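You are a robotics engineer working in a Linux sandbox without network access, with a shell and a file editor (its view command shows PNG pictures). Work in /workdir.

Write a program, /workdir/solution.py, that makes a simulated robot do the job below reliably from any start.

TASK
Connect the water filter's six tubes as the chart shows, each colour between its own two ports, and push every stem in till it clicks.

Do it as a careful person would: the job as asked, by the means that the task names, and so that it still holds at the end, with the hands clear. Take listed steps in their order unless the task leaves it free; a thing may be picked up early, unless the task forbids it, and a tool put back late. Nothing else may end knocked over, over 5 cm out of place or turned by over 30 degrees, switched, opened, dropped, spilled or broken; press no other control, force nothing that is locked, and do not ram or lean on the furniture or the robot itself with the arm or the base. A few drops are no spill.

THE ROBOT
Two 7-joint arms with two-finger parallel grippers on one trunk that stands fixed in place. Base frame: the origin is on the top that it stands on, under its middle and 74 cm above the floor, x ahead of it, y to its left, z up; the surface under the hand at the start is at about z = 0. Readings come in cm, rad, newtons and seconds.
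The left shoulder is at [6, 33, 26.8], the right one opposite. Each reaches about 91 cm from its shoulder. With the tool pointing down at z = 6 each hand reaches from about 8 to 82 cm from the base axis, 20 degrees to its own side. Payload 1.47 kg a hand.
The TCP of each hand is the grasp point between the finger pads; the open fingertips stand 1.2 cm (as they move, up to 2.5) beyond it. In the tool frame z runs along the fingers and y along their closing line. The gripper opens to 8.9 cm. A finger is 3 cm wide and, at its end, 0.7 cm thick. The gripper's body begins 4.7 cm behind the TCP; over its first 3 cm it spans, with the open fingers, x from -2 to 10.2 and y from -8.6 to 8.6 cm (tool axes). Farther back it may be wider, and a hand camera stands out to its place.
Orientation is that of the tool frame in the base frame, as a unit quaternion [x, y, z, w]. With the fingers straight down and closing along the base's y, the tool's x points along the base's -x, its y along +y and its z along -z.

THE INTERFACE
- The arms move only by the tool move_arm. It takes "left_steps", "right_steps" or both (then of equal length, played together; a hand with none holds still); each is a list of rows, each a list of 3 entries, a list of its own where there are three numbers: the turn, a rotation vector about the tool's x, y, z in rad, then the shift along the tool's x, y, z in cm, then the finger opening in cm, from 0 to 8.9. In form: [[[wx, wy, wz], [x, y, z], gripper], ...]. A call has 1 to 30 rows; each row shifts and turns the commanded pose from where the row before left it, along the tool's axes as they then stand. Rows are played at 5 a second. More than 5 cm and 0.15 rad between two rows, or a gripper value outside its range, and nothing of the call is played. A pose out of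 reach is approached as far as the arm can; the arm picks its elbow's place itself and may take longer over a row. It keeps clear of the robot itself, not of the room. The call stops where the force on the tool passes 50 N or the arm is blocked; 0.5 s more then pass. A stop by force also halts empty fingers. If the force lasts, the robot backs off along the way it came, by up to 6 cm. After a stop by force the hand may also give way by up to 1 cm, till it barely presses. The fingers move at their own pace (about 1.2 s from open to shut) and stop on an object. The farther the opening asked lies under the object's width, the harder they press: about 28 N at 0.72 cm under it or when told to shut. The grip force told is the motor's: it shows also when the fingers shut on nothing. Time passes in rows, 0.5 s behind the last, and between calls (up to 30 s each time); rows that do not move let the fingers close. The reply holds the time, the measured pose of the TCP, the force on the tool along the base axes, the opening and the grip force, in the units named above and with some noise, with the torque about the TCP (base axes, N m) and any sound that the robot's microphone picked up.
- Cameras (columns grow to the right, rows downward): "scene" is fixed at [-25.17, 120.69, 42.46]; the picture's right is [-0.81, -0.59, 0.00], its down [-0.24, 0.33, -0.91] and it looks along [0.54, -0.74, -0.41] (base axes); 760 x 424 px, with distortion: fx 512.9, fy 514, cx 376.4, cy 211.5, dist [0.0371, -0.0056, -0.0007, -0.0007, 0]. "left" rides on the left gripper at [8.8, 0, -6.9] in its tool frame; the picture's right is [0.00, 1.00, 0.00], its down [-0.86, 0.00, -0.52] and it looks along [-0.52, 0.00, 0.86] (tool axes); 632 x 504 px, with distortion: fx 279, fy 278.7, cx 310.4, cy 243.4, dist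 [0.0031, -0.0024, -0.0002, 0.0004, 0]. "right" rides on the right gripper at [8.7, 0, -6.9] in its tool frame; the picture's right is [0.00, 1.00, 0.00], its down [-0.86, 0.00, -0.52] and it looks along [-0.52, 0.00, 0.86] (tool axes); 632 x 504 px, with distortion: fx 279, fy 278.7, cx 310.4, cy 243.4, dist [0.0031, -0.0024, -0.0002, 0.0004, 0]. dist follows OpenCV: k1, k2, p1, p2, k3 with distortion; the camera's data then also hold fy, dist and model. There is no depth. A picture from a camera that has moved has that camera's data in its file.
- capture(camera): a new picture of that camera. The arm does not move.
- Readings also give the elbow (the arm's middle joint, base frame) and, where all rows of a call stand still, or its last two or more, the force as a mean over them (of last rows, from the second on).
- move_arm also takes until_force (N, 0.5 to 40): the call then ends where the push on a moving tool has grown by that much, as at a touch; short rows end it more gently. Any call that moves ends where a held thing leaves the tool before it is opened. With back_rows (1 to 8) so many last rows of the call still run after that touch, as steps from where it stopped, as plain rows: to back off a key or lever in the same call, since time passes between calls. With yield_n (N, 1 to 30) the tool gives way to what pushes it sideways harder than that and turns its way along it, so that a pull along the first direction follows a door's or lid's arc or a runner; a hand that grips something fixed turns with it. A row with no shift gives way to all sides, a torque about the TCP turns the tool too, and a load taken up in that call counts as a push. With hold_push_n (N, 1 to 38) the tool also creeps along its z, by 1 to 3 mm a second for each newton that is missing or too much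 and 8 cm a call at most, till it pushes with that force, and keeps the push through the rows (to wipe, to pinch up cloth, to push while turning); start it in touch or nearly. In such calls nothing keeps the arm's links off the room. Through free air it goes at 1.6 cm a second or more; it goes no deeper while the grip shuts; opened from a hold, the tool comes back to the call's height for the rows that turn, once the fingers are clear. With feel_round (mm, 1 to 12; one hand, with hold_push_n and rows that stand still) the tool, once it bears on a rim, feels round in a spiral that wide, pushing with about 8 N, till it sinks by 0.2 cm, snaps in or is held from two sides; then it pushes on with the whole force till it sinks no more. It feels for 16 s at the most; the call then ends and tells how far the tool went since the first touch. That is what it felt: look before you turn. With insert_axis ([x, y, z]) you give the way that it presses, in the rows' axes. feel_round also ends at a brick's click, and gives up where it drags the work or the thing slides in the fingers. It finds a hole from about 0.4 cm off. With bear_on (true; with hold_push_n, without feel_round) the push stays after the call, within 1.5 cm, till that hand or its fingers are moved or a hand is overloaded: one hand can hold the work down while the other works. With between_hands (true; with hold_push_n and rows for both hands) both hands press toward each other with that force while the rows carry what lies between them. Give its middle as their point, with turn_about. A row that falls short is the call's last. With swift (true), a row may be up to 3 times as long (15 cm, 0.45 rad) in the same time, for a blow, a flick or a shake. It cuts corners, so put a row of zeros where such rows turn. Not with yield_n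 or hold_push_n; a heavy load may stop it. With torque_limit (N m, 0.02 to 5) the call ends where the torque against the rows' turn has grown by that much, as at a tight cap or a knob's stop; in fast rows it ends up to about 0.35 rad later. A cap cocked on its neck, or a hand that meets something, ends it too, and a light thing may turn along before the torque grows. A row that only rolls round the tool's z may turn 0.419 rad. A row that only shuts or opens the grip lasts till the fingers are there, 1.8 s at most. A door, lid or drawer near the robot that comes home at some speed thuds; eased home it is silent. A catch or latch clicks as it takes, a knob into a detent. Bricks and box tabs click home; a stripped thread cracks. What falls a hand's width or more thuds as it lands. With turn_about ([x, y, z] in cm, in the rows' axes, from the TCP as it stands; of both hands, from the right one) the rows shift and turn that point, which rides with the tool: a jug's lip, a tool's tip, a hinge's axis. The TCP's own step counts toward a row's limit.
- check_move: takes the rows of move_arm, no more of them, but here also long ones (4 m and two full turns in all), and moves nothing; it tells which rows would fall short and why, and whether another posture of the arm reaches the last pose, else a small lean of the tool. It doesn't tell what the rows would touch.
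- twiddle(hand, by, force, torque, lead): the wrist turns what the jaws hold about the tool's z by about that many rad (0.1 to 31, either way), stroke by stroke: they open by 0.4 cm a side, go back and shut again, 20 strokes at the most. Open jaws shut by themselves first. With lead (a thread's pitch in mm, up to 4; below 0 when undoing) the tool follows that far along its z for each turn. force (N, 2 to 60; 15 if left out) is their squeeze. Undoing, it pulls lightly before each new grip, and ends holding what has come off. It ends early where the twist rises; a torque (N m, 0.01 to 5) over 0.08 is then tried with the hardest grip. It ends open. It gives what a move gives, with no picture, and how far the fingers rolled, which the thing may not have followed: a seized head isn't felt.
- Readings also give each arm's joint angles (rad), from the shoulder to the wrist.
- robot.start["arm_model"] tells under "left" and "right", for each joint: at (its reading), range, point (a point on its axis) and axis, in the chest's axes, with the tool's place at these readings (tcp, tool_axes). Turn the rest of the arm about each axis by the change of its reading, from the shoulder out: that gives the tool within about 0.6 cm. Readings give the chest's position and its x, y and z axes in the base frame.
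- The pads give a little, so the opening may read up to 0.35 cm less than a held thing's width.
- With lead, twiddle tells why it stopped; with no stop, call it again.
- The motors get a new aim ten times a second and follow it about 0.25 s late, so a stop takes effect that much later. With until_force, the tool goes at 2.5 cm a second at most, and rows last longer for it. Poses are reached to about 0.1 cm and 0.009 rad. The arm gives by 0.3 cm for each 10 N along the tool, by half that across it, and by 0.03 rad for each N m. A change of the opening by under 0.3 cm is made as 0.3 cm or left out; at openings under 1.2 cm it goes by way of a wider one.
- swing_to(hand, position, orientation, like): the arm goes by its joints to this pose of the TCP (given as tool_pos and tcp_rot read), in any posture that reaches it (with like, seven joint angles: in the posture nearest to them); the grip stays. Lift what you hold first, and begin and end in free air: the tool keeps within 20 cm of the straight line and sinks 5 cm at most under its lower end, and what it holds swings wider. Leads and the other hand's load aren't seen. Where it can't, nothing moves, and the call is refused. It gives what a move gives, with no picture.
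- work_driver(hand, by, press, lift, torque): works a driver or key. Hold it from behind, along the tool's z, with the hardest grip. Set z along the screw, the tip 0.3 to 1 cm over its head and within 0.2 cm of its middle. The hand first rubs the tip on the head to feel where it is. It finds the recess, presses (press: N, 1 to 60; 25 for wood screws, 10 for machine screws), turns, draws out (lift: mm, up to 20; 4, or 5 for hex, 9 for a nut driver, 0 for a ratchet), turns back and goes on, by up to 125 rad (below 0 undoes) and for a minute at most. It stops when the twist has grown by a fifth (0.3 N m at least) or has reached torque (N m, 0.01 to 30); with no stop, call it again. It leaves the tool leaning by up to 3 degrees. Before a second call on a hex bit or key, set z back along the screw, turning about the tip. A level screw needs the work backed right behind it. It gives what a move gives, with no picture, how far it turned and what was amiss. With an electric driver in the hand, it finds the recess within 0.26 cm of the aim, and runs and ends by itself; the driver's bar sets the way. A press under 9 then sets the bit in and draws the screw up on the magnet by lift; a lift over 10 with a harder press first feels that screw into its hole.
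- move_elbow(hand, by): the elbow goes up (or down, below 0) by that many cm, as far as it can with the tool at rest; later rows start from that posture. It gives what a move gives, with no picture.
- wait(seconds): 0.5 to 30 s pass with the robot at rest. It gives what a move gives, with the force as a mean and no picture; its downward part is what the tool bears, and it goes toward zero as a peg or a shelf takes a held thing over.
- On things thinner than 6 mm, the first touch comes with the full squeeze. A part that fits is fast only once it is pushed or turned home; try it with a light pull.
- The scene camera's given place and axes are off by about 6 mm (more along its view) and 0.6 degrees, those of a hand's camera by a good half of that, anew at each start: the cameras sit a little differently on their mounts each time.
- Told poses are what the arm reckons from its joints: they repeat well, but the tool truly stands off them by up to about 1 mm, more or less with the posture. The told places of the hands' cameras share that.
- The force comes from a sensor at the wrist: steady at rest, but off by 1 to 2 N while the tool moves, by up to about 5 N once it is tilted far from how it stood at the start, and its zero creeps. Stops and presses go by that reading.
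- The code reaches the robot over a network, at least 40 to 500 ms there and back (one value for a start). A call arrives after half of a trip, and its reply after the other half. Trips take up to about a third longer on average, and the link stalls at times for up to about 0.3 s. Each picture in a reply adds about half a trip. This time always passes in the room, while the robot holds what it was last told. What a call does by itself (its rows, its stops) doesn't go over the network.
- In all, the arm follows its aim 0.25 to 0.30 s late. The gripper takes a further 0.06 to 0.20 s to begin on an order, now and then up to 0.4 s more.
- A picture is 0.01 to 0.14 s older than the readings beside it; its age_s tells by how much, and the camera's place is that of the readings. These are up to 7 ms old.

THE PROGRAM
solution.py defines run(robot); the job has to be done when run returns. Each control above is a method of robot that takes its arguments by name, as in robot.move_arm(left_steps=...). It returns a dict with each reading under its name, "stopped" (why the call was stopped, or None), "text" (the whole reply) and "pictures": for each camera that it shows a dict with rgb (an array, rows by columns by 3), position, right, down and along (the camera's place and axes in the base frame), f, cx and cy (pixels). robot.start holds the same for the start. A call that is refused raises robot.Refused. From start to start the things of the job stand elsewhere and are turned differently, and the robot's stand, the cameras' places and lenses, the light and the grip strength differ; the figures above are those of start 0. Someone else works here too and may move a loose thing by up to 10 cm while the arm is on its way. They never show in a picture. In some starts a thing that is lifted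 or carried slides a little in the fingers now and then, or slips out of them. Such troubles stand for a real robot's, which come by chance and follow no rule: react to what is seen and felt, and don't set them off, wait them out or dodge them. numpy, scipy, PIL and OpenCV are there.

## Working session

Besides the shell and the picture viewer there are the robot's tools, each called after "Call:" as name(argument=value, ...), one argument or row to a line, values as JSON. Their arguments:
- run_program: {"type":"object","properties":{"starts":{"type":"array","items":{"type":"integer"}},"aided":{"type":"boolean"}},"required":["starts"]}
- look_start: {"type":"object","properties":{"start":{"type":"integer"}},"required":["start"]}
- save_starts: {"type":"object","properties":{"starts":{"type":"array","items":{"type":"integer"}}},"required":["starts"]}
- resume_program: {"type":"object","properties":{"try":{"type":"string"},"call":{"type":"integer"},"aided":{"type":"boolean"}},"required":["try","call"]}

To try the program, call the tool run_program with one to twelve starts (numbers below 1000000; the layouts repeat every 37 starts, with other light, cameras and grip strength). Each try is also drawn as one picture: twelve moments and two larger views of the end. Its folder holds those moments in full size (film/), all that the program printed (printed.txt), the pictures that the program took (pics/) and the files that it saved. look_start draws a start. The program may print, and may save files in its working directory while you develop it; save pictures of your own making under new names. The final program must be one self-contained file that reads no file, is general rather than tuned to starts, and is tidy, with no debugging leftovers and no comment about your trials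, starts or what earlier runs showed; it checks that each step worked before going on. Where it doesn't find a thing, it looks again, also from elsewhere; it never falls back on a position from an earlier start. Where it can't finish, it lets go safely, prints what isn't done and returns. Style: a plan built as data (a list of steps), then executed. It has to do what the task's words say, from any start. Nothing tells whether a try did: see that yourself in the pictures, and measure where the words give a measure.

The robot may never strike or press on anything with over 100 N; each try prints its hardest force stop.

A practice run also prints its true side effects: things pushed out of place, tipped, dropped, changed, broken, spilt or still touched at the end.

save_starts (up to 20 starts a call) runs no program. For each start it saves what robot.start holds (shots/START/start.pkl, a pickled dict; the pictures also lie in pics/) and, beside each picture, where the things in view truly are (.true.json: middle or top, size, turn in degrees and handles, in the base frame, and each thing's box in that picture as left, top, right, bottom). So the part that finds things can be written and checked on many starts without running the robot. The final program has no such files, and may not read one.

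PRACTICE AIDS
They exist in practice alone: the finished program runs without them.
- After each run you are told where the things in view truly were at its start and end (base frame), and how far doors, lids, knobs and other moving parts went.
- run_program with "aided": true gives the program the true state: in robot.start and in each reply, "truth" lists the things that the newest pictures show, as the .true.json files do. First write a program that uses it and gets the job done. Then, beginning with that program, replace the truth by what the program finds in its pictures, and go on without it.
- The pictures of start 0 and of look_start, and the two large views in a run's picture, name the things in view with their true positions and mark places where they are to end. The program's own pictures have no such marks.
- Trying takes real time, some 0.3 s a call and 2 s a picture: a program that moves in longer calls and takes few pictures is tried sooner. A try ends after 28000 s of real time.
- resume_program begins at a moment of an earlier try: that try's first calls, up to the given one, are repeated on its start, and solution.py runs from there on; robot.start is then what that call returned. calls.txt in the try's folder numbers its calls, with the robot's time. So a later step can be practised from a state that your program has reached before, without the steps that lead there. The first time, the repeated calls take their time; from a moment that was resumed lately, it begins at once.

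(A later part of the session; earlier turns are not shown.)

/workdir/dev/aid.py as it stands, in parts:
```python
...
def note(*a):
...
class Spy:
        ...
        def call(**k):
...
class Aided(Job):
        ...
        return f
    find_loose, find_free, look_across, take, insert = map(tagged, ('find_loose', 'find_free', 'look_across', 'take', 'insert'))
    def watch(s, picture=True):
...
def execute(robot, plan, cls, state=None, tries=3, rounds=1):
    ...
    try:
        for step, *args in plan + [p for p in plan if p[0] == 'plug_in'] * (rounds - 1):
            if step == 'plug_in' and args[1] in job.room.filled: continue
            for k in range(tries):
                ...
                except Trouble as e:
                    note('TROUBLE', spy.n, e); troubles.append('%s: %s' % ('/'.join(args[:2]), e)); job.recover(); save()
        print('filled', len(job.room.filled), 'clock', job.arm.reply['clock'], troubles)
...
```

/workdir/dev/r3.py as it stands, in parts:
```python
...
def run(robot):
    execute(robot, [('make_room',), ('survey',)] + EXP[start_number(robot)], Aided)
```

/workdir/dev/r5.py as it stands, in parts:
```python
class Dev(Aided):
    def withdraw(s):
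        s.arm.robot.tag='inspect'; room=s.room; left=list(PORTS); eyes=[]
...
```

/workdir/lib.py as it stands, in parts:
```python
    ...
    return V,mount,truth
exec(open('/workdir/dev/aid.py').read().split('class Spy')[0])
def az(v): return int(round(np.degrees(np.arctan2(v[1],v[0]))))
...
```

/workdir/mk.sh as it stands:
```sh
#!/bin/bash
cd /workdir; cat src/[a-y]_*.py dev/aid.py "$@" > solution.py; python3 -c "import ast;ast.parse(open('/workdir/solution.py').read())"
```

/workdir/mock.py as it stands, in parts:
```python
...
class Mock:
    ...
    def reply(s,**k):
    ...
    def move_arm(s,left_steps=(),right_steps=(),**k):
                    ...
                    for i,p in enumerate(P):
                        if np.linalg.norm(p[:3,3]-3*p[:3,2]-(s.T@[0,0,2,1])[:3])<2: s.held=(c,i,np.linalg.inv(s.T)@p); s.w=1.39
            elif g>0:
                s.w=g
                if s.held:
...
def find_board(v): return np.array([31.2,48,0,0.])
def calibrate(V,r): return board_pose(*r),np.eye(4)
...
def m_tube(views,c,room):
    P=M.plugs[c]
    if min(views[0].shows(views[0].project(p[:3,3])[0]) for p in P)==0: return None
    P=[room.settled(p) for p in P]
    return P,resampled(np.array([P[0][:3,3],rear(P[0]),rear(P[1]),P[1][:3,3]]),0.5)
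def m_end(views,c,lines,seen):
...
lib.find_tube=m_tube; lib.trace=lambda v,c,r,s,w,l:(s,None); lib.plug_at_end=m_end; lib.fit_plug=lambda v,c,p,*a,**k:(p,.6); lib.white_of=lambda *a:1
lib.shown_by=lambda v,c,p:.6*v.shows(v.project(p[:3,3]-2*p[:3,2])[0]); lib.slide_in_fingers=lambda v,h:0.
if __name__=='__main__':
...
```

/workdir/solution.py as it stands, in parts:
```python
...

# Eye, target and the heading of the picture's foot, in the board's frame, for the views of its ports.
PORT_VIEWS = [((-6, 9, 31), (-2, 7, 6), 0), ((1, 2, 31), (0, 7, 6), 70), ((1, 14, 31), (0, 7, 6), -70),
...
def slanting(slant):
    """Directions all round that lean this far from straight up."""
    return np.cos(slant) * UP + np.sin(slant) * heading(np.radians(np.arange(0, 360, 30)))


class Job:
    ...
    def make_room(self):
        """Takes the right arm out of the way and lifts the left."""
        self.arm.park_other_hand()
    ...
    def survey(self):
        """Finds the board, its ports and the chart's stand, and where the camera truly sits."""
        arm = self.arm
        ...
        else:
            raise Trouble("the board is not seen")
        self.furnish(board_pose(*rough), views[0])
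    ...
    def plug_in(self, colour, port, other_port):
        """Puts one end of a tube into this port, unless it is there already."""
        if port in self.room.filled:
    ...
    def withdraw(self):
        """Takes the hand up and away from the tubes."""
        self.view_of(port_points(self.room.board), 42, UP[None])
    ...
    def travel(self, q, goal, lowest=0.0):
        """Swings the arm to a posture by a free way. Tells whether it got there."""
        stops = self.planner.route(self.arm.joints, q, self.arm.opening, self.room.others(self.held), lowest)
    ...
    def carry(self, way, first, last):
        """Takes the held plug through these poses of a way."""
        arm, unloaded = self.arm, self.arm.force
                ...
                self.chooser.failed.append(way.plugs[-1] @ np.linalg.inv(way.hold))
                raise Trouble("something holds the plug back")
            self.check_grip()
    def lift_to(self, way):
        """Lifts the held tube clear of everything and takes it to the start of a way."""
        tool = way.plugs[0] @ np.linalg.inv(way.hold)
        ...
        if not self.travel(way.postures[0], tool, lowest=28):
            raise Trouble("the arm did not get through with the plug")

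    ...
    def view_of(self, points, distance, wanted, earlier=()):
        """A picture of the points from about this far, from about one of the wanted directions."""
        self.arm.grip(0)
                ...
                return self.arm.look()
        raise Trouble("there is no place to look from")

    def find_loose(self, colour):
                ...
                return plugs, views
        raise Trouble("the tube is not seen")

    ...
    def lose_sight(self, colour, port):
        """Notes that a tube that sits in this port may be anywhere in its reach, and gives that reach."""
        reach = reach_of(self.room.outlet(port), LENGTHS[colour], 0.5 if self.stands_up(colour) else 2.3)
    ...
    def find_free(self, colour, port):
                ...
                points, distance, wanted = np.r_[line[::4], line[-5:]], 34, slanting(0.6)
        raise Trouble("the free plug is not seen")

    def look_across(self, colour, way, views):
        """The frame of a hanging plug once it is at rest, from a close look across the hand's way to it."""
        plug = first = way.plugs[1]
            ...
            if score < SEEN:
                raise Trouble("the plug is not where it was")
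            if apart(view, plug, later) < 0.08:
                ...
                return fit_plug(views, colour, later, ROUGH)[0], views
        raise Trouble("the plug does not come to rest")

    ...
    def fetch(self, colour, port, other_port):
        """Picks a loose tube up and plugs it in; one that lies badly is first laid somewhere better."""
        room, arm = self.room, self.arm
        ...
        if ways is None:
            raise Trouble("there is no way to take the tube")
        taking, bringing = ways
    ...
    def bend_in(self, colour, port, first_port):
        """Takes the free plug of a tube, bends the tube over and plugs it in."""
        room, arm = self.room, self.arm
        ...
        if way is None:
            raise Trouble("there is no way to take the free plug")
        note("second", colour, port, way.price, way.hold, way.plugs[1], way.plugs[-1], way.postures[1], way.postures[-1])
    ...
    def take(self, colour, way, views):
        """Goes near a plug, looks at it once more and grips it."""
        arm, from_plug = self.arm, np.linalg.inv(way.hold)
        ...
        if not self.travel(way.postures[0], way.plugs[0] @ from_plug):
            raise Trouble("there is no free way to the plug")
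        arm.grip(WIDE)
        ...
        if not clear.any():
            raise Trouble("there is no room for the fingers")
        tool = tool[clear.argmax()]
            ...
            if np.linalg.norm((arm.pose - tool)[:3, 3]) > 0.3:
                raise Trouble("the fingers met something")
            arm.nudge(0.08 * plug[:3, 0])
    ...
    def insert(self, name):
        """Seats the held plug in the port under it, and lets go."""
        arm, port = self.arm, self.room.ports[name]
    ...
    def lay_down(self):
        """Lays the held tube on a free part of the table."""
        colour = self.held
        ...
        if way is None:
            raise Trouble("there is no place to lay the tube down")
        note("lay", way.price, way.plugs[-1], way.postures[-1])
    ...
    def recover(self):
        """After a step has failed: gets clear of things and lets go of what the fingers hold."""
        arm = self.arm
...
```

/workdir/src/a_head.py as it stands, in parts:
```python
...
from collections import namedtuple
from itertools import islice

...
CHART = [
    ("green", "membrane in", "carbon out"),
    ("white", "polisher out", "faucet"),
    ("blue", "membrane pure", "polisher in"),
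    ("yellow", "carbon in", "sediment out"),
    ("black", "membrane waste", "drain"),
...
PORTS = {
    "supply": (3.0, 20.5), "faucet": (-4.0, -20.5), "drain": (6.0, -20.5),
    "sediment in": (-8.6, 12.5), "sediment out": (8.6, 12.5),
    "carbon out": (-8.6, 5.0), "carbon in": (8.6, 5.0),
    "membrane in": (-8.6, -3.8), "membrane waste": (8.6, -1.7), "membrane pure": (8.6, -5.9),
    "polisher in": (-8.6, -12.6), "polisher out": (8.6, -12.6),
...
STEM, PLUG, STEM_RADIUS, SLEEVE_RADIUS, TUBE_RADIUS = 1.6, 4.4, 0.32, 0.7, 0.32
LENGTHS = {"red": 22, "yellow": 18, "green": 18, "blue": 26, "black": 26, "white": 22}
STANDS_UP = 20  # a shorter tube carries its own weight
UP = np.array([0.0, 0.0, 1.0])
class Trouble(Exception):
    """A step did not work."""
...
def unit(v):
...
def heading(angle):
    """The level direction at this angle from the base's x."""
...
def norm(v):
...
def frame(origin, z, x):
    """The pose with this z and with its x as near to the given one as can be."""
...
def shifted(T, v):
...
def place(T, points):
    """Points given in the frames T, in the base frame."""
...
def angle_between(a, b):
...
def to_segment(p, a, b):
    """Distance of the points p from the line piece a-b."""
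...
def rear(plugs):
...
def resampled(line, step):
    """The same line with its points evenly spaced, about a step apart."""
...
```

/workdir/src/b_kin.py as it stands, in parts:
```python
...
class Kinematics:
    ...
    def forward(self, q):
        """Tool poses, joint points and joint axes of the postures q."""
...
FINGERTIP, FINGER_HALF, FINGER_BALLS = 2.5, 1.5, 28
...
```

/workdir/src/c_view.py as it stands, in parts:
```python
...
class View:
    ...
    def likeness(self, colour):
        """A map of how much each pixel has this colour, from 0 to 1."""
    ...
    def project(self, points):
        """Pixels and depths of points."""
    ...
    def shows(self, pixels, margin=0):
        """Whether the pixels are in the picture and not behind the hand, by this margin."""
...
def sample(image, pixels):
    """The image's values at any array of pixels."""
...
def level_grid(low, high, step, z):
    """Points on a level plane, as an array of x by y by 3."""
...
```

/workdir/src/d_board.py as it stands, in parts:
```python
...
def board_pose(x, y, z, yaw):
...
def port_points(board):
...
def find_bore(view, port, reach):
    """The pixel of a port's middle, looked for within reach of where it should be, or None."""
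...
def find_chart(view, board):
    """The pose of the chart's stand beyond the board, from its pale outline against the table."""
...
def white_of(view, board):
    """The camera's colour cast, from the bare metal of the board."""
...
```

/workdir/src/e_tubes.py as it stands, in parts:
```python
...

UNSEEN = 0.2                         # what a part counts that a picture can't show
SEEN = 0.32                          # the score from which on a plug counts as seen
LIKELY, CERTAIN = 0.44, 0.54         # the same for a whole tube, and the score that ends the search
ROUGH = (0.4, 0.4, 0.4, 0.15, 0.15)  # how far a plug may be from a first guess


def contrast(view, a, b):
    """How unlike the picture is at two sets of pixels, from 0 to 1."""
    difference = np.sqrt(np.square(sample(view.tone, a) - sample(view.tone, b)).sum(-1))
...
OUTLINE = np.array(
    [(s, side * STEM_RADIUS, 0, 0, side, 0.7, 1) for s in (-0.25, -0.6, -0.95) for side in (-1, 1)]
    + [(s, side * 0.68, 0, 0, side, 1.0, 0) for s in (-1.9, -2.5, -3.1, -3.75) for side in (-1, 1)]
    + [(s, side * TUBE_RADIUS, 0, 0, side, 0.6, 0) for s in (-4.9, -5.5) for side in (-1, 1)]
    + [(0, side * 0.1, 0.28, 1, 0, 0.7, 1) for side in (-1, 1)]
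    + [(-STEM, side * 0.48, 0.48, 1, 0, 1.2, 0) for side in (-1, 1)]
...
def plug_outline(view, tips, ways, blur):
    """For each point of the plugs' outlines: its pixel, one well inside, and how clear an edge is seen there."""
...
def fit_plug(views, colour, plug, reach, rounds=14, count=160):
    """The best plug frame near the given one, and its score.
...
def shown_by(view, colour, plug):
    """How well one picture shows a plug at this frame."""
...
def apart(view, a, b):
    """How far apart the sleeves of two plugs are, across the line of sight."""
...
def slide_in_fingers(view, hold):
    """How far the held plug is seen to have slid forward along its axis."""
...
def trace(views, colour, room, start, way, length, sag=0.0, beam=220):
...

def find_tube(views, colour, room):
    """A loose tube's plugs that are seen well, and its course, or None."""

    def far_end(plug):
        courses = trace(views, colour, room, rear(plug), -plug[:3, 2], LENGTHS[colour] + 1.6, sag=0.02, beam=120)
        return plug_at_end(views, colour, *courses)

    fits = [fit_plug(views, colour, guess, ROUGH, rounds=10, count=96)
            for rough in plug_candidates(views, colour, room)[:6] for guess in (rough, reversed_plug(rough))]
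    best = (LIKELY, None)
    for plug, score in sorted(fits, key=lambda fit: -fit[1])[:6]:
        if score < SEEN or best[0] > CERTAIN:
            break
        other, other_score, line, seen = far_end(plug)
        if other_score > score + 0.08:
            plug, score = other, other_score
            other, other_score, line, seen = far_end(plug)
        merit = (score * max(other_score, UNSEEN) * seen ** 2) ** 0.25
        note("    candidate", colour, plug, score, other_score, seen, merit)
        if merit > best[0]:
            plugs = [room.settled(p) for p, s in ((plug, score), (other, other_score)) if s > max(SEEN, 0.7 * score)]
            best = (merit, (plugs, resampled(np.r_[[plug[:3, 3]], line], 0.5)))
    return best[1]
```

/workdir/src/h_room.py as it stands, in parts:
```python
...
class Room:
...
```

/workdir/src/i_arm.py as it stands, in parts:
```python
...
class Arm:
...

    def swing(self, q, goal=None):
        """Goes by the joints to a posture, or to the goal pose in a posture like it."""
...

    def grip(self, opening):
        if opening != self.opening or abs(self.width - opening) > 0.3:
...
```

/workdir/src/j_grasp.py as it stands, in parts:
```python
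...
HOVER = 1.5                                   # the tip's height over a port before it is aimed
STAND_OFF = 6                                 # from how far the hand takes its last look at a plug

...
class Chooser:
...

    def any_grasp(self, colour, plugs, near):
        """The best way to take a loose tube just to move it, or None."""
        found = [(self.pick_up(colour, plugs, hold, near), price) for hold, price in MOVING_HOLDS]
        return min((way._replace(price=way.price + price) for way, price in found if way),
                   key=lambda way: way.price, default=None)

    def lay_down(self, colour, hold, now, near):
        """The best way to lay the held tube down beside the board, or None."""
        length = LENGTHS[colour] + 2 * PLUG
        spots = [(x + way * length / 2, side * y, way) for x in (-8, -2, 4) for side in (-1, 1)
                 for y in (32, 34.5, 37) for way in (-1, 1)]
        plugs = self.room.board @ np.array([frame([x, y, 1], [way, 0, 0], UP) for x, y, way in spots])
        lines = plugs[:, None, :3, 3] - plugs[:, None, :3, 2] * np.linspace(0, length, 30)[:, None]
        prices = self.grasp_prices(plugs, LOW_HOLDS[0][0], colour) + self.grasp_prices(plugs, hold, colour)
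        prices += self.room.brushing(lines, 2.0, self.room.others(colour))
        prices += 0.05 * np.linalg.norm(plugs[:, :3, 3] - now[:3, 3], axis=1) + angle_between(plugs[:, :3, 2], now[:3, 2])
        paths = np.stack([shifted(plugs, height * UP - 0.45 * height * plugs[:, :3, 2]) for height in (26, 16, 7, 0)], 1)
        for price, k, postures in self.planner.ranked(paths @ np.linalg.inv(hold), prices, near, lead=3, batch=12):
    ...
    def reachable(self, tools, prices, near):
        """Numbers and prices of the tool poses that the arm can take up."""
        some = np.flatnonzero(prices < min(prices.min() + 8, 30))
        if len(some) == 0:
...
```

```bash
cd /workdir; python3 - <<'E'
import re
def sub(f,a,b,n=1):
    s=open(f).read(); assert s.count(a)==n,(f,a,s.count(a)); open(f,'w').write(s.replace(a,b))
def between(f,a,b,new):
    s=open(f).read(); i=s.index(a); j=s.index(b,i) if b else len(s); open(f,'w').write(s[:i]+new+s[j:])
# arm
between('src/i_arm.py','    def swing(self','    def grip(self','''    def swing(self, q, goal=None, halvings=2):
        """Goes by the joints to a posture, or to the goal pose in a posture like it. Tells whether it got there."""
        way = self.kinematics.forward(np.linspace(self.joints, q, 13))[0]
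        goal, line = way[-1] if goal is None else goal, way[:, :3, 3]
        if to_segment(line, line[0], line[-1] + 1e-6).max() < 16 and line[:, 2].min() > line[[0, -1], 2].min() - 4:
            with suppress(self.robot.Refused):
                stopped = self.call("swing_to", hand="left", position=goal[:3, 3].tolist(),
                                    orientation=Rot.from_matrix(goal[:3, :3]).as_quat().tolist(), like=q.tolist())
                self.aim = self.pose if stopped else goal
                return not stopped
        if halvings:
            return self.swing((self.joints + q) / 2, None, halvings - 1) and self.swing(q, goal, halvings - 1)
        return self.glide([*way[3:-1:3], goal], 4.0, 0.14)

''')
sub('src/a_head.py','from itertools import islice','from contextlib import suppress\nfrom itertools import islice')
# tubes
sub('src/e_tubes.py','''UNSEEN = 0.2                         # what a part counts that a picture can't show
SEEN = 0.32                          # the score from which on a plug counts as seen
LIKELY, CERTAIN = 0.44, 0.54         # the same for a whole tube, and the score that ends the search
ROUGH = (0.4, 0.4, 0.4, 0.15, 0.15)  # how far a plug may be from a first guess
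''','''UNSEEN = 0.2                              # what a part counts that a picture can't show
SEEN, CLEAR = 0.32, 0.45                  # the scores from which on a plug counts as seen, and as clearly seen
FAINT, LIKELY, CERTAIN = 0.3, 0.46, 0.54  # the like for a whole tube
ROUGH = (0.4, 0.4, 0.4, 0.15, 0.15)       # how far a plug may be from a first guess

# A loose tube: how well it is seen, those of its plugs that are seen, its course and the pictures that show it.
Sighting = namedtuple("Sighting", "merit plugs line views")
''')
between('src/e_tubes.py','def find_tube',None,'''def find_tube(views, colour, room):
    """The best sighting of a loose tube; it has no plugs if there is none."""

    def far_end(plug):
        courses = trace(views, colour, room, rear(plug), -plug[:3, 2], LENGTHS[colour] + 1.6, sag=0.02, beam=120)
        return plug_at_end(views, colour, *courses)

    fits = [fit_plug(views, colour, guess, ROUGH, rounds=10, count=96)
            for rough in plug_candidates(views, colour, room)[:6] for guess in (rough, reversed_plug(rough))]
    best = Sighting(FAINT, [], None, views)
    for plug, score in sorted(fits, key=lambda fit: -fit[1])[:6]:
        if score < SEEN or best.merit > CERTAIN:
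            break
        other, other_score, line, seen = far_end(plug)
        if other_score > score + 0.08:
            plug, score = other, other_score
            other, other_score, line, seen = far_end(plug)
        merit = (score * max(other_score, UNSEEN) * seen ** 2) ** 0.25
        note("    candidate", colour, plug, score, other_score, seen, merit)
        if merit > best.merit:
            plugs = [room.settled(p) for p, s in ((plug, score), (other, other_score)) if s > max(SEEN, 0.7 * score)]
            best = Sighting(merit, plugs, resampled(np.r_[[plug[:3, 3]], line], 0.5), views)
    return best


def sits_home(views, colour, port):
    """Whether the pictures show neither the port's empty bore nor a plug that stands proud of it."""
    heights = np.r_[np.arange(-0.3, 0.35, 0.1), np.arange(0.6, STEM, 0.1)]
    tips, sleeve = port + UP * (heights[:, None] - STEM), OUTLINE[:, 5] * (1 - OUTLINE[:, 6])
    scores = np.zeros(len(heights))
    for view in views:
        _, deep, edges = plug_outline(view, tips, np.tile(-UP, (len(tips), 1)), 1.4)
        scores += np.average(sample(view.likeness(colour), deep) * edges * view.shows(deep), 1, sleeve)
    proud = scores[heights > 0.5].max() > 1.15 * scores[heights < 0.5].max()
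    return not proud and all(find_bore(view, port, 0.3) is None for view in views)


''')
# grasps
sub('src/j_grasp.py','prices < min(prices.min() + 8, 30)','prices < prices.min() + 8')
between('src/j_grasp.py','    def any_grasp','    def lay_down','''    def any_grasp(self, colour, plugs, near):
        """The best way to take a loose tube by a plug just to move it, or None."""
        return cheapest((self.pick_up(colour, plugs, hold, near), price) for hold, price in MOVING_HOLDS)

    def tube_grasp(self, colour, near):
        """The best way to take a loose tube between its plugs, or None. The tube is reckoned as if it were straight."""
        line, found = self.room.tubes[colour], []
        for k in range(14, len(line) - 14, 4):
            along, from_tip = unit(line[k - 3] - line[k + 3]), 0.5 * k
            point = line[k] + UP * max(0, 0.6 - self.room.distance(line[k, None])[0])
            for lean in (np.pi / 2, -np.pi / 2):
                hold = hold_pose(lean, 0.4, from_tip - FINGER_HALF - STEM)
                way = self.pick_up(colour, [frame(point + from_tip * along, along, UP)], hold, near)
                found.append((way, 3 + 0.03 * abs(k - len(line) / 2)))
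        return cheapest(found)

''')
sub('src/j_grasp.py','''SKY = ''','''def cheapest(ways):
    """The best of these ways, each given with an extra price, or None."""
    return min((way._replace(price=way.price + extra) for way, extra in ways if way), key=lambda way: way.price, default=None)


SKY = ''')
E
cat > src/m_job.py <<'E'
# ---------------------------------------------------------------- the job's steps

# Eye, target and the heading of the picture's foot, in the board's frame, for the views of its ports.
PORT_VIEWS = [((-6, 9, 31), (-2, 7, 6), 0), ((1, 2, 31), (0, 7, 6), 70), ((1, 14, 31), (0, 7, 6), -70),
              ((7, 0, 33), (0, 2, 6), -150), ((1, -3, 31), (0, -8, 6), -80), ((-5, -9, 31), (-1, -7, 6), 0)]
# Corners of the parts of the table on which to look for tubes, in the board's frame.
AREAS = [((-26, 24), (24, 44)), ((-26, -44), (24, -24)), ((-16, -26), (14, 4)), ((-16, -4), (14, 26)), ((-34, -14), (-12, 28))]
NEAR = 27  # from how far a free plug is seen well


def slanting(slant):
    """Directions all round that lean this far from straight up."""
    return np.cos(slant) * UP + np.sin(slant) * heading(np.radians(np.arange(0, 360, 30)))


class Job:
    """The steps of the plan, and what is known of the work so far."""

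    def __init__(self, robot):
        self.arm = Arm(robot)
        self.room = self.planner = self.chooser = None
        self.surveyed = False
        self.areas = list(AREAS)
        self.held = self.hold = None          # the colour of the tube in the fingers, and its plug's pose in them
        self.thickness = SHUT                 # how far apart the fingers are on what they hold
        self.trail = []                       # the postures and poses by which the held plug has been bent over
        self.offsets = [np.zeros(3)]          # how far from where the ports should be the stems have gone in
        self.moved, self.bent = set(), set()  # tubes that have been laid elsewhere, and that have been bent over

    # ---- steps

    def make_room(self):
        """Takes the right arm out of the way and lifts the left."""
        self.arm.park_other_hand()
        self.arm.opening = 0.0
        self.arm.nudge(UP * max(0, 38 - self.arm.aim[2, 3]))

    def survey(self):
        """Finds the board, its ports and the chart's stand, and where the camera truly sits."""
        arm = self.arm
        for eye in ((25, 48, 45), (28, 42, 50), (22, 54, 50)):
            arm.glide([arm.viewpoint(eye, (eye[0] + 1, eye[1], 6), heading(0.0))], 4.5, 0.14)
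            views = [arm.look()]
            rough = find_board(views[0])
            if rough is not None:
                break
        else:
            raise Trouble("the board is not seen")
        self.furnish(board_pose(*rough), views[0])
        for eye, target, foot in PORT_VIEWS:
            eye, target = place(self.room.board, np.array([eye, target]))
            tool = arm.viewpoint(eye, target, heading(rough[3] + np.radians(foot)))
            postures, price = self.planner.postures(tool[None, None], arm.joints)
            if np.isfinite(price[0]) and self.travel(postures[0, 0], tool):
                views.append(arm.look())
        board, arm.correction = calibrate(views, rough)
        arm.white = arm.white * white_of(views[0], board)
        self.furnish(board, views[0])
        self.surveyed = True

    def plug_in(self, colour, port, other_port):
        """Puts one end of a tube into this port, unless it is there already."""
        if port in self.room.filled:
            return
        if other_port in self.room.filled:
            self.bend_in(colour, port, other_port)
        else:
            self.fetch(colour, port, other_port)

    def inspect(self, side):
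        """Looks whether the plugs on one half of the board are still home, and notes those that are not."""
        room, views = self.room, []
        ports = [(colour, port) for colour, *pair in CHART for port in pair if side * PORTS[port][1] > 0]
        points = np.array([room.ports[port] + UP * height for _, port in ports for height in (0, PLUG)])
        for _ in range(3):
            views.append(self.view_of(points, 33, slanting(0.7), [view.eye for view in views]))
        for colour, port in ports:
            if port in room.filled and not sits_home(views, colour, room.ports[port]):
                note("  NOT HOME", colour, port)
                room.filled.remove(port)
                self.bent.add(colour)

    def withdraw(self):
        """Takes the hand up and away from the tubes."""
        self.view_of(port_points(self.room.board), 44, UP[None])

    def undone(self):
        """The plugs that are not home, by their tubes' colours and their ports."""
        return [(colour, port) for colour, *pair in CHART for port in pair if not self.surveyed or port not in self.room.filled]

    # ---- getting about

    def furnish(self, board, overview):
        self.room = Room(board, find_chart(overview, board))
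        self.planner = Planner(self.arm.kinematics, self.room)
        self.chooser = Chooser(self.planner)

    def travel(self, q, goal, lowest=0.0):
        """Swings the arm to a posture by a free way. Tells whether it got there."""
        stops = self.planner.route(self.arm.joints, q, self.arm.opening, self.room.others(self.held), lowest)
        return stops is not None and all(self.arm.swing(stop, goal if stop is q else None) for stop in stops)

    def carry(self, way, first, last):
        """Takes the held plug through these poses of a way."""
        arm, unloaded = self.arm, self.arm.force
        for q, plug in zip(way.postures[first:last], way.plugs[first:last]):
            self.trail.append((arm.joints, arm.aim))
            if not arm.swing(q, plug @ np.linalg.inv(way.hold)) or norm(arm.force - unloaded) > 8:
                self.chooser.failed.append(way.plugs[-1] @ np.linalg.inv(way.hold))
                raise Trouble("something holds the plug back")
            self.check_grip()

    def lift_to(self, way):
        """Lifts the held tube clear of everything and takes it to the start of a way."""
        tool = way.plugs[0] @ np.linalg.inv(way.hold)
        self.arm.nudge(UP * max(0, 31 - (self.arm.aim @ way.hold)[2, 3]), 2.5)
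        self.check_grip()
        if not self.travel(way.postures[0], tool, lowest=28):
            raise Trouble("the arm did not get through with the plug")

    # ---- looking

    def view_of(self, points, distance, wanted, earlier=()):
        """A picture of the points from about this far, from about one of the wanted directions."""
        self.arm.grip(0)
        for tool, q in self.chooser.viewpoints(self.arm, points, distance, wanted, earlier)[:5]:
            if self.travel(q, tool):
                return self.arm.look()
        raise Trouble("there is no place to look from")

    def find_loose(self, colour):
        """A sighting of a loose tube; other loose tubes that are seen on the way are noted."""
        room, sightings = self.room, []

        def grid(area):
            return place(room.board, level_grid(*area, 10, 1).reshape(-1, 3))

        if colour in room.tubes:
            middle = room.tubes[colour].mean(0)
            self.areas.sort(key=lambda area: norm(grid(area).mean(0) - middle))
        for area in list(self.areas):
            self.areas.append(self.areas.pop(self.areas.index(area)))
            views = [self.view_of(grid(area), 35, slanting(0.3))]
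            for _ in range(2):
                views = views + [self.view_of(grid(area), 35, slanting(0.3), [view.eye for view in views])]
                sightings.append(find_tube(views, colour, room))
                if sightings[-1].merit > LIKELY:
                    break
            self.note_others(colour, views)
            if sightings[-1].merit > LIKELY:
                break
        best = max(sightings, key=lambda sighting: sighting.merit)
        if not best.plugs:
            raise Trouble("the tube is not seen")
        room.tubes[colour] = best.line
        note("  loose", colour, best.merit, *best.plugs)
        return best

    def note_others(self, colour, views):
        """Notes where the other loose tubes lie, as far as these pictures tell."""
        room = self.room
        for other in sorted(self.loose() - {colour}):
            if other not in room.tubes or views[0].shows(views[0].project(room.tubes[other])[0]).mean() > 0.5:
                sighting = find_tube(views, other, room)
                if sighting.merit > LIKELY:
                    room.tubes[other] = sighting.line

    def loose(self):
        return {colour for colour, *ports in CHART if not self.room.filled.intersection(ports)}

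    def stands_up(self, colour):
        return LENGTHS[colour] < STANDS_UP and colour not in self.bent

    def lose_sight(self, colour, port):
        """Notes that a tube that sits in this port may be anywhere in its reach, and gives that reach."""
        reach = reach_of(self.room.outlet(port), LENGTHS[colour], 0.5 if self.stands_up(colour) else 2.3)
        self.room.tubes[colour] = reach.reshape(-1, 3)
        return reach

    def find_free(self, colour, port):
        """The free plug of a tube that sits in this port, and two pictures that show it, one from near."""
        room = self.room
        reach = np.r_[self.lose_sight(colour, port)[::3, 4::5, ::3].reshape(-1, 3), [room.outlet(port)]]
        points, distance, slant = (reach, NEAR, 1.0) if self.stands_up(colour) else (reach, 40, 0.4)
        views = [self.view_of(points, distance, slanting(slant))]
        for needed in np.linspace(CLEAR, SEEN, 6):
            views = views[-2:] + [self.view_of(points, distance, slanting(slant), [view.eye for view in views[-2:]])]
            courses = trace(views, colour, room, room.outlet(port), UP, LENGTHS[colour] + 1.6)
            plug, _, line, seen = plug_at_end(views, colour, *courses)
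            others = [view for view in views[:-1] if shown_by(view, colour, plug) > SEEN
                      and angle_between(view.eye - plug[:3, 3], views[-1].eye - plug[:3, 3]) > 0.5]
            note("  free", colour, plug, seen, np.array([shown_by(view, colour, plug) for view in views]), len(others), norm(views[-1].eye - plug[:3, 3]))
            if seen > 0.25 and distance == NEAR and others and shown_by(views[-1], colour, plug) > needed:
                room.tubes[colour] = resampled(line, 0.5)
                return plug, [others[-1], views[-1]]
            points, distance, slant = (line[len(line) // 2::2], NEAR, 0.8) if seen > 0.25 else (reach, 40, 0.4)
        raise Trouble("the free plug is not seen")

    def look_across(self, colour, way, views):
        """The frame of a hanging plug once it is at rest, from a close look across the hand's way to it."""
        plug = first = way.plugs[1]
        wanted = about_axis(plug, np.radians([-90, -75, -60, 60, 75, 90]))[:, :3, 0]
        last_eye = (way.plugs[0] @ np.linalg.inv(way.hold) @ self.arm.mount)[:3, 3]
        view = self.view_of(np.linspace(plug[:3, 3], rear(plug), 3), 19, wanted, [last_eye])
        for _ in range(12):
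            plug, _ = fit_plug([view], colour, plug, (0.6, 0.6, 0.6, 0.12, 0.12), rounds=16)
            view = self.arm.look(1.0)
            later, score = fit_plug([view], colour, plug, (0.2, 0.2, 0.2, 0.03, 0.03))
            note("  across", later, score, "drift", apart(view, plug, later), apart(view, first, later))
            if score < SEEN or apart(view, first, later) > 0.8:
                raise Trouble("the plug is not where it was")
            if apart(view, plug, later) < 0.08:
                return fit_plug([view] + views, colour, later, ROUGH)[0], [view] + views
        raise Trouble("the plug does not come to rest")

    # ---- handling plugs

    def fetch(self, colour, port, other_port):
        """Picks a loose tube up and plugs it in; one that lies badly is first laid somewhere better."""
        room, arm = self.room, self.arm
        for _ in range(2):
            tube = self.find_loose(colour)
            ways = self.chooser.first_end(colour, tube.plugs, port, room.ports[other_port] - room.ports[port], arm.joints)
            price = ways[0].price if ways else np.inf
            if (ways and (price < 10 or colour in self.moved)) or not self.lay_elsewhere(colour, tube, price - 4):
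                break
        else:
            raise Trouble("the tube still lies badly")
        if not ways:
            raise Trouble("there is no way to take the tube")
        taking, bringing = ways
        note("first", colour, port, taking.price, bringing.price, taking.hold, taking.plugs[1], bringing.plugs[-1], taking.postures[1], bringing.postures[-1])
        self.take(colour, taking, tube.views)
        self.lift_to(bringing)
        self.carry(bringing, 1, -1)
        self.insert(port)
        self.lose_sight(colour, port)

    def lay_elsewhere(self, colour, tube, limit):
        """Lays a loose tube on a free part of the table, if it can be taken for this price. Tells whether it did."""
        by_plug = self.chooser.any_grasp(colour, tube.plugs, self.arm.joints)
        by_tube = self.chooser.tube_grasp(colour, self.arm.joints)
        way = cheapest([(by_plug, 0), (by_tube, 0)])
        if way is None or way.price > limit:
            return False
        note("move", colour, way.price, way.hold, way.plugs[1], way.postures[1])
        if by_plug and way.hold is by_plug.hold:
            self.take(colour, way, tube.views)
        else:
            self.approach(way)
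            self.close_on(colour, way.plugs[1], way.hold, 1.6 * TUBE_RADIUS, beyond=0.6)
        self.moved.add(colour)
        self.lay_down()
        return True

    def bend_in(self, colour, port, first_port):
        """Takes the free plug of a tube, bends the tube over and plugs it in."""
        room, arm = self.room, self.arm
        plug, views = self.find_free(colour, first_port)
        way = self.chooser.second_end(colour, plug, port, first_port, arm.joints)
        if way is None:
            raise Trouble("there is no way to take the free plug")
        note("second", colour, port, way.price, way.hold, way.plugs[1], way.plugs[-1], way.postures[1], way.postures[-1])
        plug, views = self.look_across(colour, way, views)
        self.take(colour, way._replace(plugs=np.r_[[backed_off(plug, STAND_OFF), plug], way.plugs[2:]]), views)
        self.bent.add(colour)
        self.carry(way, 2, -1)
        self.insert(port)
        room.tubes[colour] = arch(room.outlet(first_port), room.outlet(port), -UP, LENGTHS[colour], np.linspace(0, 1, 50))

    def approach(self, way):
        """Goes to the start of a way and opens the fingers. The grasp counts as failed till it has worked."""
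        tools = way.plugs[:2] @ np.linalg.inv(way.hold)
        self.chooser.failed.append(tools[1])
        if not self.travel(way.postures[0], tools[0]):
            raise Trouble("there is no free way to the plug")
        self.arm.grip(WIDE)

    def take(self, colour, way, views):
        """Goes near a plug, looks at it once more and grips it."""
        self.approach(way)
        view = self.arm.look()
        plug, _ = fit_plug([view] + views, colour, way.plugs[1], ROUGH, rounds=18)
        _, best = fit_plug([view], colour, plug, ROUGH)
        note("  last look", plug, shown_by(view, colour, plug), best, np.array([shown_by(v, colour, plug) for v in views]), "moved", (plug[:3, 3] - way.plugs[1][:3, 3]) @ plug[:3, :3])
        if shown_by(view, colour, plug) < max(SEEN, 0.75 * best):
            raise Trouble("the plug is not where it was")
        self.close_on(colour, self.room.settled(plug), way.hold, SHUT)
        note(self.watch())

    def close_on(self, colour, plug, hold, thickness, beyond=0.0):
        """Brings the fingers into this hold on a plug, or up to so far beyond till they touch, and shuts them."""
        arm, from_plug, side = self.arm, np.linalg.inv(hold), plug[:3, 0]
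        tools = backed_off(plug, np.linspace(0, 0.4, 9)[:, None]) @ from_plug
        clear = self.planner.hand_room(tools, AJAR) > 0.03
        if not clear.any():
            raise Trouble("there is no room for the fingers")
        tool = tools[clear.argmax()]
        arm.opening = AJAR
        arm.glide([backed_off(plug, 1.8) @ from_plug], 1.2, rest=1)
        miss = (arm.aim - arm.pose)[:3, 3]
        if not arm.glide([shifted(tool, 0.6 * miss - beyond * side)], 0.4, until_force=8):
            note("  met", (arm.pose - tool)[:3, 3], arm.force)
            if norm((arm.pose - tool)[:3, 3]) > 0.3 + beyond:
                raise Trouble("the fingers met something")
            arm.nudge(0.08 * side)
        arm.grip(0)
        self.held, self.hold, self.thickness, self.trail = colour, hold, thickness, []
        note("  width", arm.width)
        self.check_grip()
        self.chooser.failed.pop()

    def check_grip(self):
        if abs(self.arm.width - self.thickness) > 0.22:
            raise Trouble("the tube is not in the fingers as it should be")

    def insert(self, name):
        """Seats the held plug in the port under it, and lets go."""
        arm, port = self.arm, self.room.ports[name]
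        self.chooser.failed.append(shifted(arm.aim, -UP * (HOVER + STEM)))
        if self.hold[0, 2] > 0:
            slid = slide_in_fingers(arm.look(), self.hold)
            note("  held", slid, self.watch(False))
            self.hold = shifted(self.hold, self.hold[:3, 2] * slid * (abs(slid) > 0.15))
        arm.rest()
        self.offsets.append(seat(arm, port, self.hold, np.mean(self.offsets, 0)))
        self.room.filled.add(name)
        self.chooser.failed.pop()
        self.let_go()

    def let_go(self):
        """Opens the fingers a little and draws them off the plug, feeling for a way out if they are caught."""
        arm, side = self.arm, (self.arm.aim @ self.hold)[:3, 0]
        arm.grip(LOOSE)
        self.held = self.hold = None
        if not arm.glide([shifted(arm.aim, 2.5 * side + 3 * UP), shifted(arm.aim, 6 * side + 6 * UP)], 0.5, until_force=8):
            note("  CAUGHT", arm.force, arm.reply["stopped"])
            for way in (-arm.aim[:3, 2], side, UP):
                arm.nudge(4 * way, 0.5, until_force=6)

    def lay_down(self):
        """Lays the held tube on a free part of the table."""
        colour = self.held
        way = self.chooser.lay_down(colour, self.hold, self.arm.aim @ self.hold, self.arm.joints)
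        if way is None:
            raise Trouble("there is no place to lay the tube down")
        note("lay", way.price, way.plugs[-1], way.postures[-1])
        self.lift_to(way)
        self.carry(way, 1, None)
        self.let_go()
        tip, along = way.plugs[-1][:3, 3], way.plugs[-1][:3, 2]
        self.room.tubes[colour] = np.linspace(tip, tip - along * (LENGTHS[colour] + 2 * PLUG), 60)

    def recover(self):
        """After a step has failed: gets clear of things and lets go of what the fingers hold."""
        arm = self.arm
        if self.held and arm.width > 0.25:
            arm.nudge(UP * 2.5, 0.5)
            if self.held in self.loose():
                try:
                    return self.lay_down()
                except Trouble:
                    arm.nudge(UP * min(0, 10 - arm.aim[2, 3]), 1.0, until_force=6)
            else:
                for q, tool in self.trail[:1:-1]:
                    arm.swing(q, tool)
            self.let_go()
        else:
            self.held = self.hold = None
            arm.grip(max(arm.opening, LOOSE))
            arm.nudge(4 * unit(UP - arm.aim[:3, 2]), 1.0, until_force=15)


# ---------------------------------------------------------------- the plan

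TRIES, ROUNDS = 4, 3

PREPARATION = [("make_room",), ("survey",)]
WORK = [("plug_in", colour, *ports) for colour, a, b in CHART for ports in ((a, b), (b, a))]
WORK += [("inspect", 1), ("inspect", -1), ("withdraw",)]


E
cat > src/z_run.py <<'E'
def carry_out(job, plan):
    """Does the steps of a plan, each in a few tries at most."""
    for step, *arguments in plan:
        for _ in range(TRIES):
            try:
                getattr(job, step)(*arguments)
                break
            except (Trouble, job.arm.robot.Refused, ValueError) as trouble:
                print(step, *arguments, "-", trouble)
                with suppress(Trouble, job.arm.robot.Refused, ValueError):
                    job.recover()


def run(robot):
    job = Job(robot)
    carry_out(job, PREPARATION)
    for _ in range(ROUNDS):
        if job.surveyed and job.undone():
            carry_out(job, WORK)
    for colour, port in job.undone():
        print(f"Not done: the {colour} tube is not plugged into {port}.")
    if not job.undone():
        print("All twelve stems have clicked home.")
E
python3 - <<'E'
s=open('/workdir/dev/aid.py').read()
s=s.replace("for step, *args in plan + [p for p in plan if p[0] == 'plug_in'] * (rounds - 1):\n","for i, (step, *args) in enumerate(plan + WORK * (rounds - 1)):\n            if i >= len(plan) and (i - len(plan)) % len(WORK) == 0 and not job.undone(): break\n")
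s=s.replace("troubles.append('%s: %s' % ('/'.join(args[:2]), e))","troubles.append('%s: %s' % ('/'.join(map(str, args[:2])), e))")
s=s.replace("find_loose, find_free, look_across, take, insert = map(tagged, ('find_loose', 'find_free', 'look_across', 'take', 'insert'))","find_loose, find_free, look_across, take, insert, inspect = map(tagged, ('find_loose', 'find_free', 'look_across', 'take', 'insert', 'inspect'))")
open('/workdir/dev/aid.py','w').write(s)
m=open('/workdir/mock.py').read()
m=m.replace("for p in P)==0: return None","for p in P)==0: return Sighting(FAINT,[],None,views)").replace("return P,resampled(np.array([P[0][:3,3],rear(P[0]),rear(P[1]),P[1][:3,3]]),0.5)","return Sighting(.6,P,resampled(np.array([P[0][:3,3],rear(P[0]),rear(P[1]),P[1][:3,3]]),0.5),views)")
m=m.replace("lib.slide_in_fingers=","lib.sits_home=lambda *a:True; lib.slide_in_fingers=")
m=m.replace("""s.w=1.39
""","""s.w=1.39
                    if not s.held and to_segment((s.T@[0,0,2,1])[:3],P[0][:3,3],P[1][:3,3])<1: s.held=(c,0,np.linalg.inv(s.T)@P[0]); s.w=.6
""")
open('/workdir/mock.py','w').write(m)
E
cat > dev/r6.py <<'E'
def run(robot):
    execute(robot, PREPARATION + WORK, Aided, tries=4, rounds=2)
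E
export OMP_NUM_THREADS=1 OPENBLAS_NUM_THREADS=1; time python3 mock.py dev/r6.py 31:31.2 | grep -v "^    \[\|push\|more\|HEARD\|probe" | cut -c1-200 | head -90
```

```text
##### 31
== make_room at call 0 clock 0.00 real 0.00
== survey at call 2 clock 1.80 real 0.01
== plug_in green membrane in carbon out at call 23 clock 29.12 real 0.21
  loose green 0.60 <[30.48 64.89  1.8 ] z az-111 pol90 x az0> <[39.82 88.91  0.7 ] z az69 pol90 x az180>
first green membrane in 2.47 6.35 <[0.91 0.   5.01] z az0 pol34 x az0> <[39.82 88.91  0.7 ] z az69 pol90 x az-21> <[22.6  44.2   4.65] z az-180 pol180 x az120> [-1.46  0.64  0.47  2.07 -2.66  0.59  2.
  last look <[39.82 88.91  0.7 ] z az69 pol90 x az-21> 0.60 0.60 [0.6 0.6] moved [0. 0. 0.]
  width 1.39
  TRUE in hand tip [-0. -0.  0.] ang [-0. -0.] w 1.39
  held 0.00   TRUE in hand tip [-0.  0.  0.] ang [-0. -0.] w 1.39
== plug_in green carbon out membrane in at call 57 clock 82.89 real 1.58
  free green <[22.65 44.11 30.9 ] z az0 pol0 x az-60> 0.60 [0.6 0.6] 1 23.11
    twist 0.26 sweep 3.15 lift [2. 0.] tangle [0. 0. 0. 0. 0. 0. 0.]
second green carbon out 2.04 <[-3.13  0.    3.26] z az180 pol62 x az-180> <[22.65 44.11 30.9 ] z az0 pol0 x az-45> <[22.6  53.    4.65] z az-96 pol180 x az60> [ 0.38  0.43 -0.12  2.39 -0.67  2.31 -0.2
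  across <[22.65 44.11 30.9 ] z az0 pol0 x az-45> 0.60 drift 0.00 0.00
  last look <[22.65 44.11 30.9 ] z az0 pol0 x az-45> 0.60 0.60 [0.6 0.6 0.6] moved [0. 0. 0.]
  width 1.39
  TRUE in hand tip [-0. -0.  0.] ang [-0. -0.] w 1.39
== plug_in white polisher out faucet at call 106 clock 144.87 real 5.51
  loose white 0.60 <[ 8.33 13.57  0.7 ] z az174 pol90 x az0> <[37.87 10.23  0.7 ] z az-6 pol90 x az0>
first white polisher out 0.97 0.25 <[0.72 0.   4.72] z az0 pol34 x az0> <[ 8.33 13.57  0.7 ] z az174 pol90 x az84> <[39.8  35.4   4.65] z az-180 pol180 x az60> [ 2.52 -0.87 -1.98  2.58 -0.28  1.11 -2.
  last look <[ 8.33 13.57  0.7 ] z az174 pol90 x az84> 0.60 0.60 [0.6 0.6] moved [0. 0. 0.]
  width 1.39
  TRUE in hand tip [-0.  0. -0.] ang [-0.  0.] w 1.39
  held 0.00   TRUE in hand tip [0. 0. 0.] ang [0. 0.] w 1.39
== plug_in white faucet polisher out at call 141 clock 198.67 real 6.80
  free white <[29.77 17.98 13.  ] z az-120 pol126 x az-120> 0.60 [0.6 0.6] 0 46.31
  free white <[29.77 17.98 13.  ] z az-120 pol126 x az-120> 0.60 [0.6 0.6 0.6] 2 25.78
    twist 0.45 sweep 1.06 lift [2. 1.] tangle [0. 0. 0. 0. 0. 0. 0.]
second white faucet 1.51 <[2.4  0.   4.14] z az0 pol45 x az0> <[29.77 17.98 13.  ] z az-120 pol126 x az-49> <[27.2  27.5   4.65] z az-157 pol180 x az-90> [ 0.56  0.13 -0.29  2.14  0.22  1.64 -1.19] [ 
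  across <[29.77 17.98 13.  ] z az-120 pol126 x az-49> 0.60 drift 0.00 0.00
  last look <[29.77 17.98 13.  ] z az-120 pol126 x az-49> 0.60 0.60 [0.6 0.6 0.6] moved [0. 0. 0.]
  width 1.39
  TRUE in hand tip [ 0. -0. -0.] ang [ 0. -0.] w 1.39
  held 0.00   TRUE in hand tip [ 0. -0. -0.] ang [ 0. -0.] w 1.39
== plug_in blue membrane pure polisher in at call 194 clock 262.99 real 12.07
  loose blue 0.60 <[25.   21.03  0.7 ] z az-179 pol90 x az0> <[58.8  21.57  0.7 ] z az1 pol90 x az180>
move blue 3.53 <[-21.    0.    2.1] z az180 pol90 x az-180> <[24.88 21.03  0.7 ] z az-179 pol90 x az91> [ 0.36  0.21 -0.07  2.45  0.03  0.48  0.27]
  width 0.60
lay 0.58 <[17.8 16.   1. ] z az180 pol90 x az0> [ 0.46  0.09  0.02  2.62 -0.    0.44  0.48]
  loose blue 0.60 <[17.92 16.    0.7 ] z az-180 pol90 x az-90> <[52.32 16.    0.7 ] z az0 pol90 x az180>
first blue membrane pure 0.90 0.40 <[0.72 0.   4.72] z az0 pol34 x az0> <[17.92 16.    0.7 ] z az-180 pol90 x az90> <[39.8  42.1   4.65] z az-180 pol180 x az60> [ 2.41 -0.91 -2.03  2.37 -0.32  1.3  -2
  last look <[17.92 16.    0.7 ] z az-180 pol90 x az90> 0.60 0.60 [0.6 0.6] moved [0. 0. 0.]
  width 1.39
  TRUE in hand tip [ 0. -0.  0.] ang [ 0. -0.] w 1.39
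  held 0.00   TRUE in hand tip [ 0. -0.  0.] ang [ 0. -0.] w 1.39
== plug_in blue polisher in membrane pure at call 249 clock 349.17 real 14.41
  free blue <[27.79 21.2   9.  ] z az-120 pol126 x az-120> 0.60 [0.6 0.6] 0 62.56
  free blue <[27.79 21.2   9.  ] z az-120 pol126 x az-120> 0.60 [0.6 0.6 0.6] 2 27.95
    twist 1.35 sweep 1.08 lift [7. 0.] tangle [0. 0. 0. 0. 0. 0. 0.]
second blue polisher in 3.98 <[2.  0.  4.9] z az0 pol32 x az0> <[27.79 21.2   9.  ] z az-120 pol126 x az-49> <[22.6  35.4   4.65] z az-176 pol180 x az-60> [ 0.37  0.05 -0.29  2.37  0.29  1.46 -1.34] [
  across <[27.79 21.2   9.  ] z az-120 pol126 x az-49> 0.60 drift 0.00 0.00
  last look <[27.79 21.2   9.  ] z az-120 pol126 x az-49> 0.60 0.60 [0.6 0.6 0.6] moved [0. 0. 0.]
  width 1.39
  TRUE in hand tip [ 0. -0. -0.] ang [ 0. -0.] w 1.39
  held 0.00   TRUE in hand tip [ 0. -0. -0.] ang [-0. -0.] w 1.39
== plug_in yellow carbon in sediment out at call 302 clock 413.90 real 23.25
  loose yellow 0.60 <[18.3   7.25  0.7 ] z az-179 pol90 x az0> <[44.1   7.55  0.7 ] z az1 pol90 x az180>
move yellow 0.84 <[-3.    0.    1.95] z az180 pol90 x az-180> <[18.3   7.25  0.7 ] z az-179 pol90 x az91> [-0.3  -0.55  1.53  2.78  1.02  0.66  0.33]
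  last look <[18.3   7.25  0.7 ] z az-179 pol90 x az91> 0.60 0.60 [0.6 0.6] moved [0. 0. 0.]
  width 1.39
  TRUE in hand tip [-0.  0. -0.] ang [0. 0.] w 1.39
lay 1.17 <[21.8 11.   1. ] z az180 pol90 x az0> [ 0.29 -0.16  0.63  2.89  0.24  0.39  0.69]
  loose yellow 0.60 <[21.8 11.   0.7] z az-180 pol90 x az-90> <[48.2 11.   0.7] z az0 pol90 x az180>
first yellow carbon in 1.21 0.41 <[0.72 0.   4.72] z az0 pol34 x az0> <[21.8 11.   0.7] z az-180 pol90 x az90> <[39.8  53.    4.65] z az-180 pol180 x az-75> [ 2.51 -1.16 -1.98  2.15 -0.43  1.41 -2.13]
  last look <[21.8 11.   0.7] z az-180 pol90 x az90> 0.60 0.60 [0.6 0.6] moved [0. 0. 0.]
  width 1.39
  TRUE in hand tip [ 0. -0. -0.] ang [ 0. -0.] w 1.39
  held 0.00   TRUE in hand tip [ 0. -0.  0.] ang [-0. -0.] w 1.39
== plug_in yellow sediment out carbon in at call 360 clock 502.13 real 25.68
  free yellow <[39.77 53.1  30.9 ] z az0 pol0 x az105> 0.60 [0.6 0.6] 1 23.28
    twist 0.52 sweep 3.18 lift [2. 0.] tangle [0. 0. 0. 0. 0. 0. 0.]
second yellow sediment out 1.94 <[-3.43  0.    2.27] z az180 pol75 x az-180> <[39.77 53.1  30.9 ] z az0 pol0 x az-75> <[39.8  60.5   4.65] z az0 pol180 x az105> [ 0.39  0.32 -0.22  2.31 -1.28  1.96 -0
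  across <[39.77 53.1  30.9 ] z az0 pol0 x az-75> 0.60 drift 0.00 0.00
  last look <[39.77 53.1  30.9 ] z az0 pol0 x az-75> 0.60 0.60 [0.6 0.6 0.6] moved [0. 0. 0.]
  width 1.39
  TRUE in hand tip [-0.  0.  0.] ang [0. 0.] w 1.39
== plug_in black membrane waste drain at call 409 clock 567.08 real 29.83
  loose black 0.60 <[ 9.5  76.82  0.7 ] z az180 pol90 x az0> <[43.3  76.68  0.7 ] z az0 pol90 x az0>
first black membrane waste 1.22 2.05 <[0.29 0.   4.69] z az0 pol26 x az0> <[ 9.5  76.82  0.7 ] z az180 pol90 x az90> <[39.8  46.3   4.65] z az-180 pol180 x az75> [-0.8   0.75 -0.22  1.85 -0.73  1.36  
  last look <[ 9.5  76.82  0.7 ] z az180 pol90 x az90> 0.60 0.60 [0.6 0.6] moved [0. 0. 0.]
  width 1.39
  TRUE in hand tip [ 0.  0. -0.] ang [ 0. -0.] w 1.39
  held 0.00   TRUE in hand tip [-0.  0. -0.] ang [-0. -0.] w 1.39
== plug_in black drain membrane waste at call 445 clock 624.75 real 31.92
  free black <[33.59 23.02  8.98] z az-105 pol126 x az-105> 0.60 [0.6 0.6] 0 63.79
  free black <[33.59 23.02  8.98] z az-105 pol126 x az-105> 0.60 [0.6 0.6 0.6] 2 25.84
    twist 0.25 sweep 0.93 lift [2. 1.] tangle [0. 0. 0. 0. 0. 0. 0.]
second black drain 0.79 <[1.74 0.   4.47] z az0 pol32 x az0> <[33.59 23.02  8.98] z az-105 pol126 x az-61> <[37.2  27.5   4.65] z az57 pol180 x az-75> [ 0.28 -0.13 -0.28  2.5   0.32  1.17 -1.61] [ 0.5
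  across <[33.59 23.02  8.98] z az-105 pol126 x az-61> 0.60 drift 0.00 0.00
real	0m50.191s
user	0m47.722s
sys	0m2.390s
```

```bash
cd /workdir; ./mk.sh dev/r6.py; python3 -m pyflakes solution.py 2>&1 | head
```

```text
python3.13: No module named pyflakes
```

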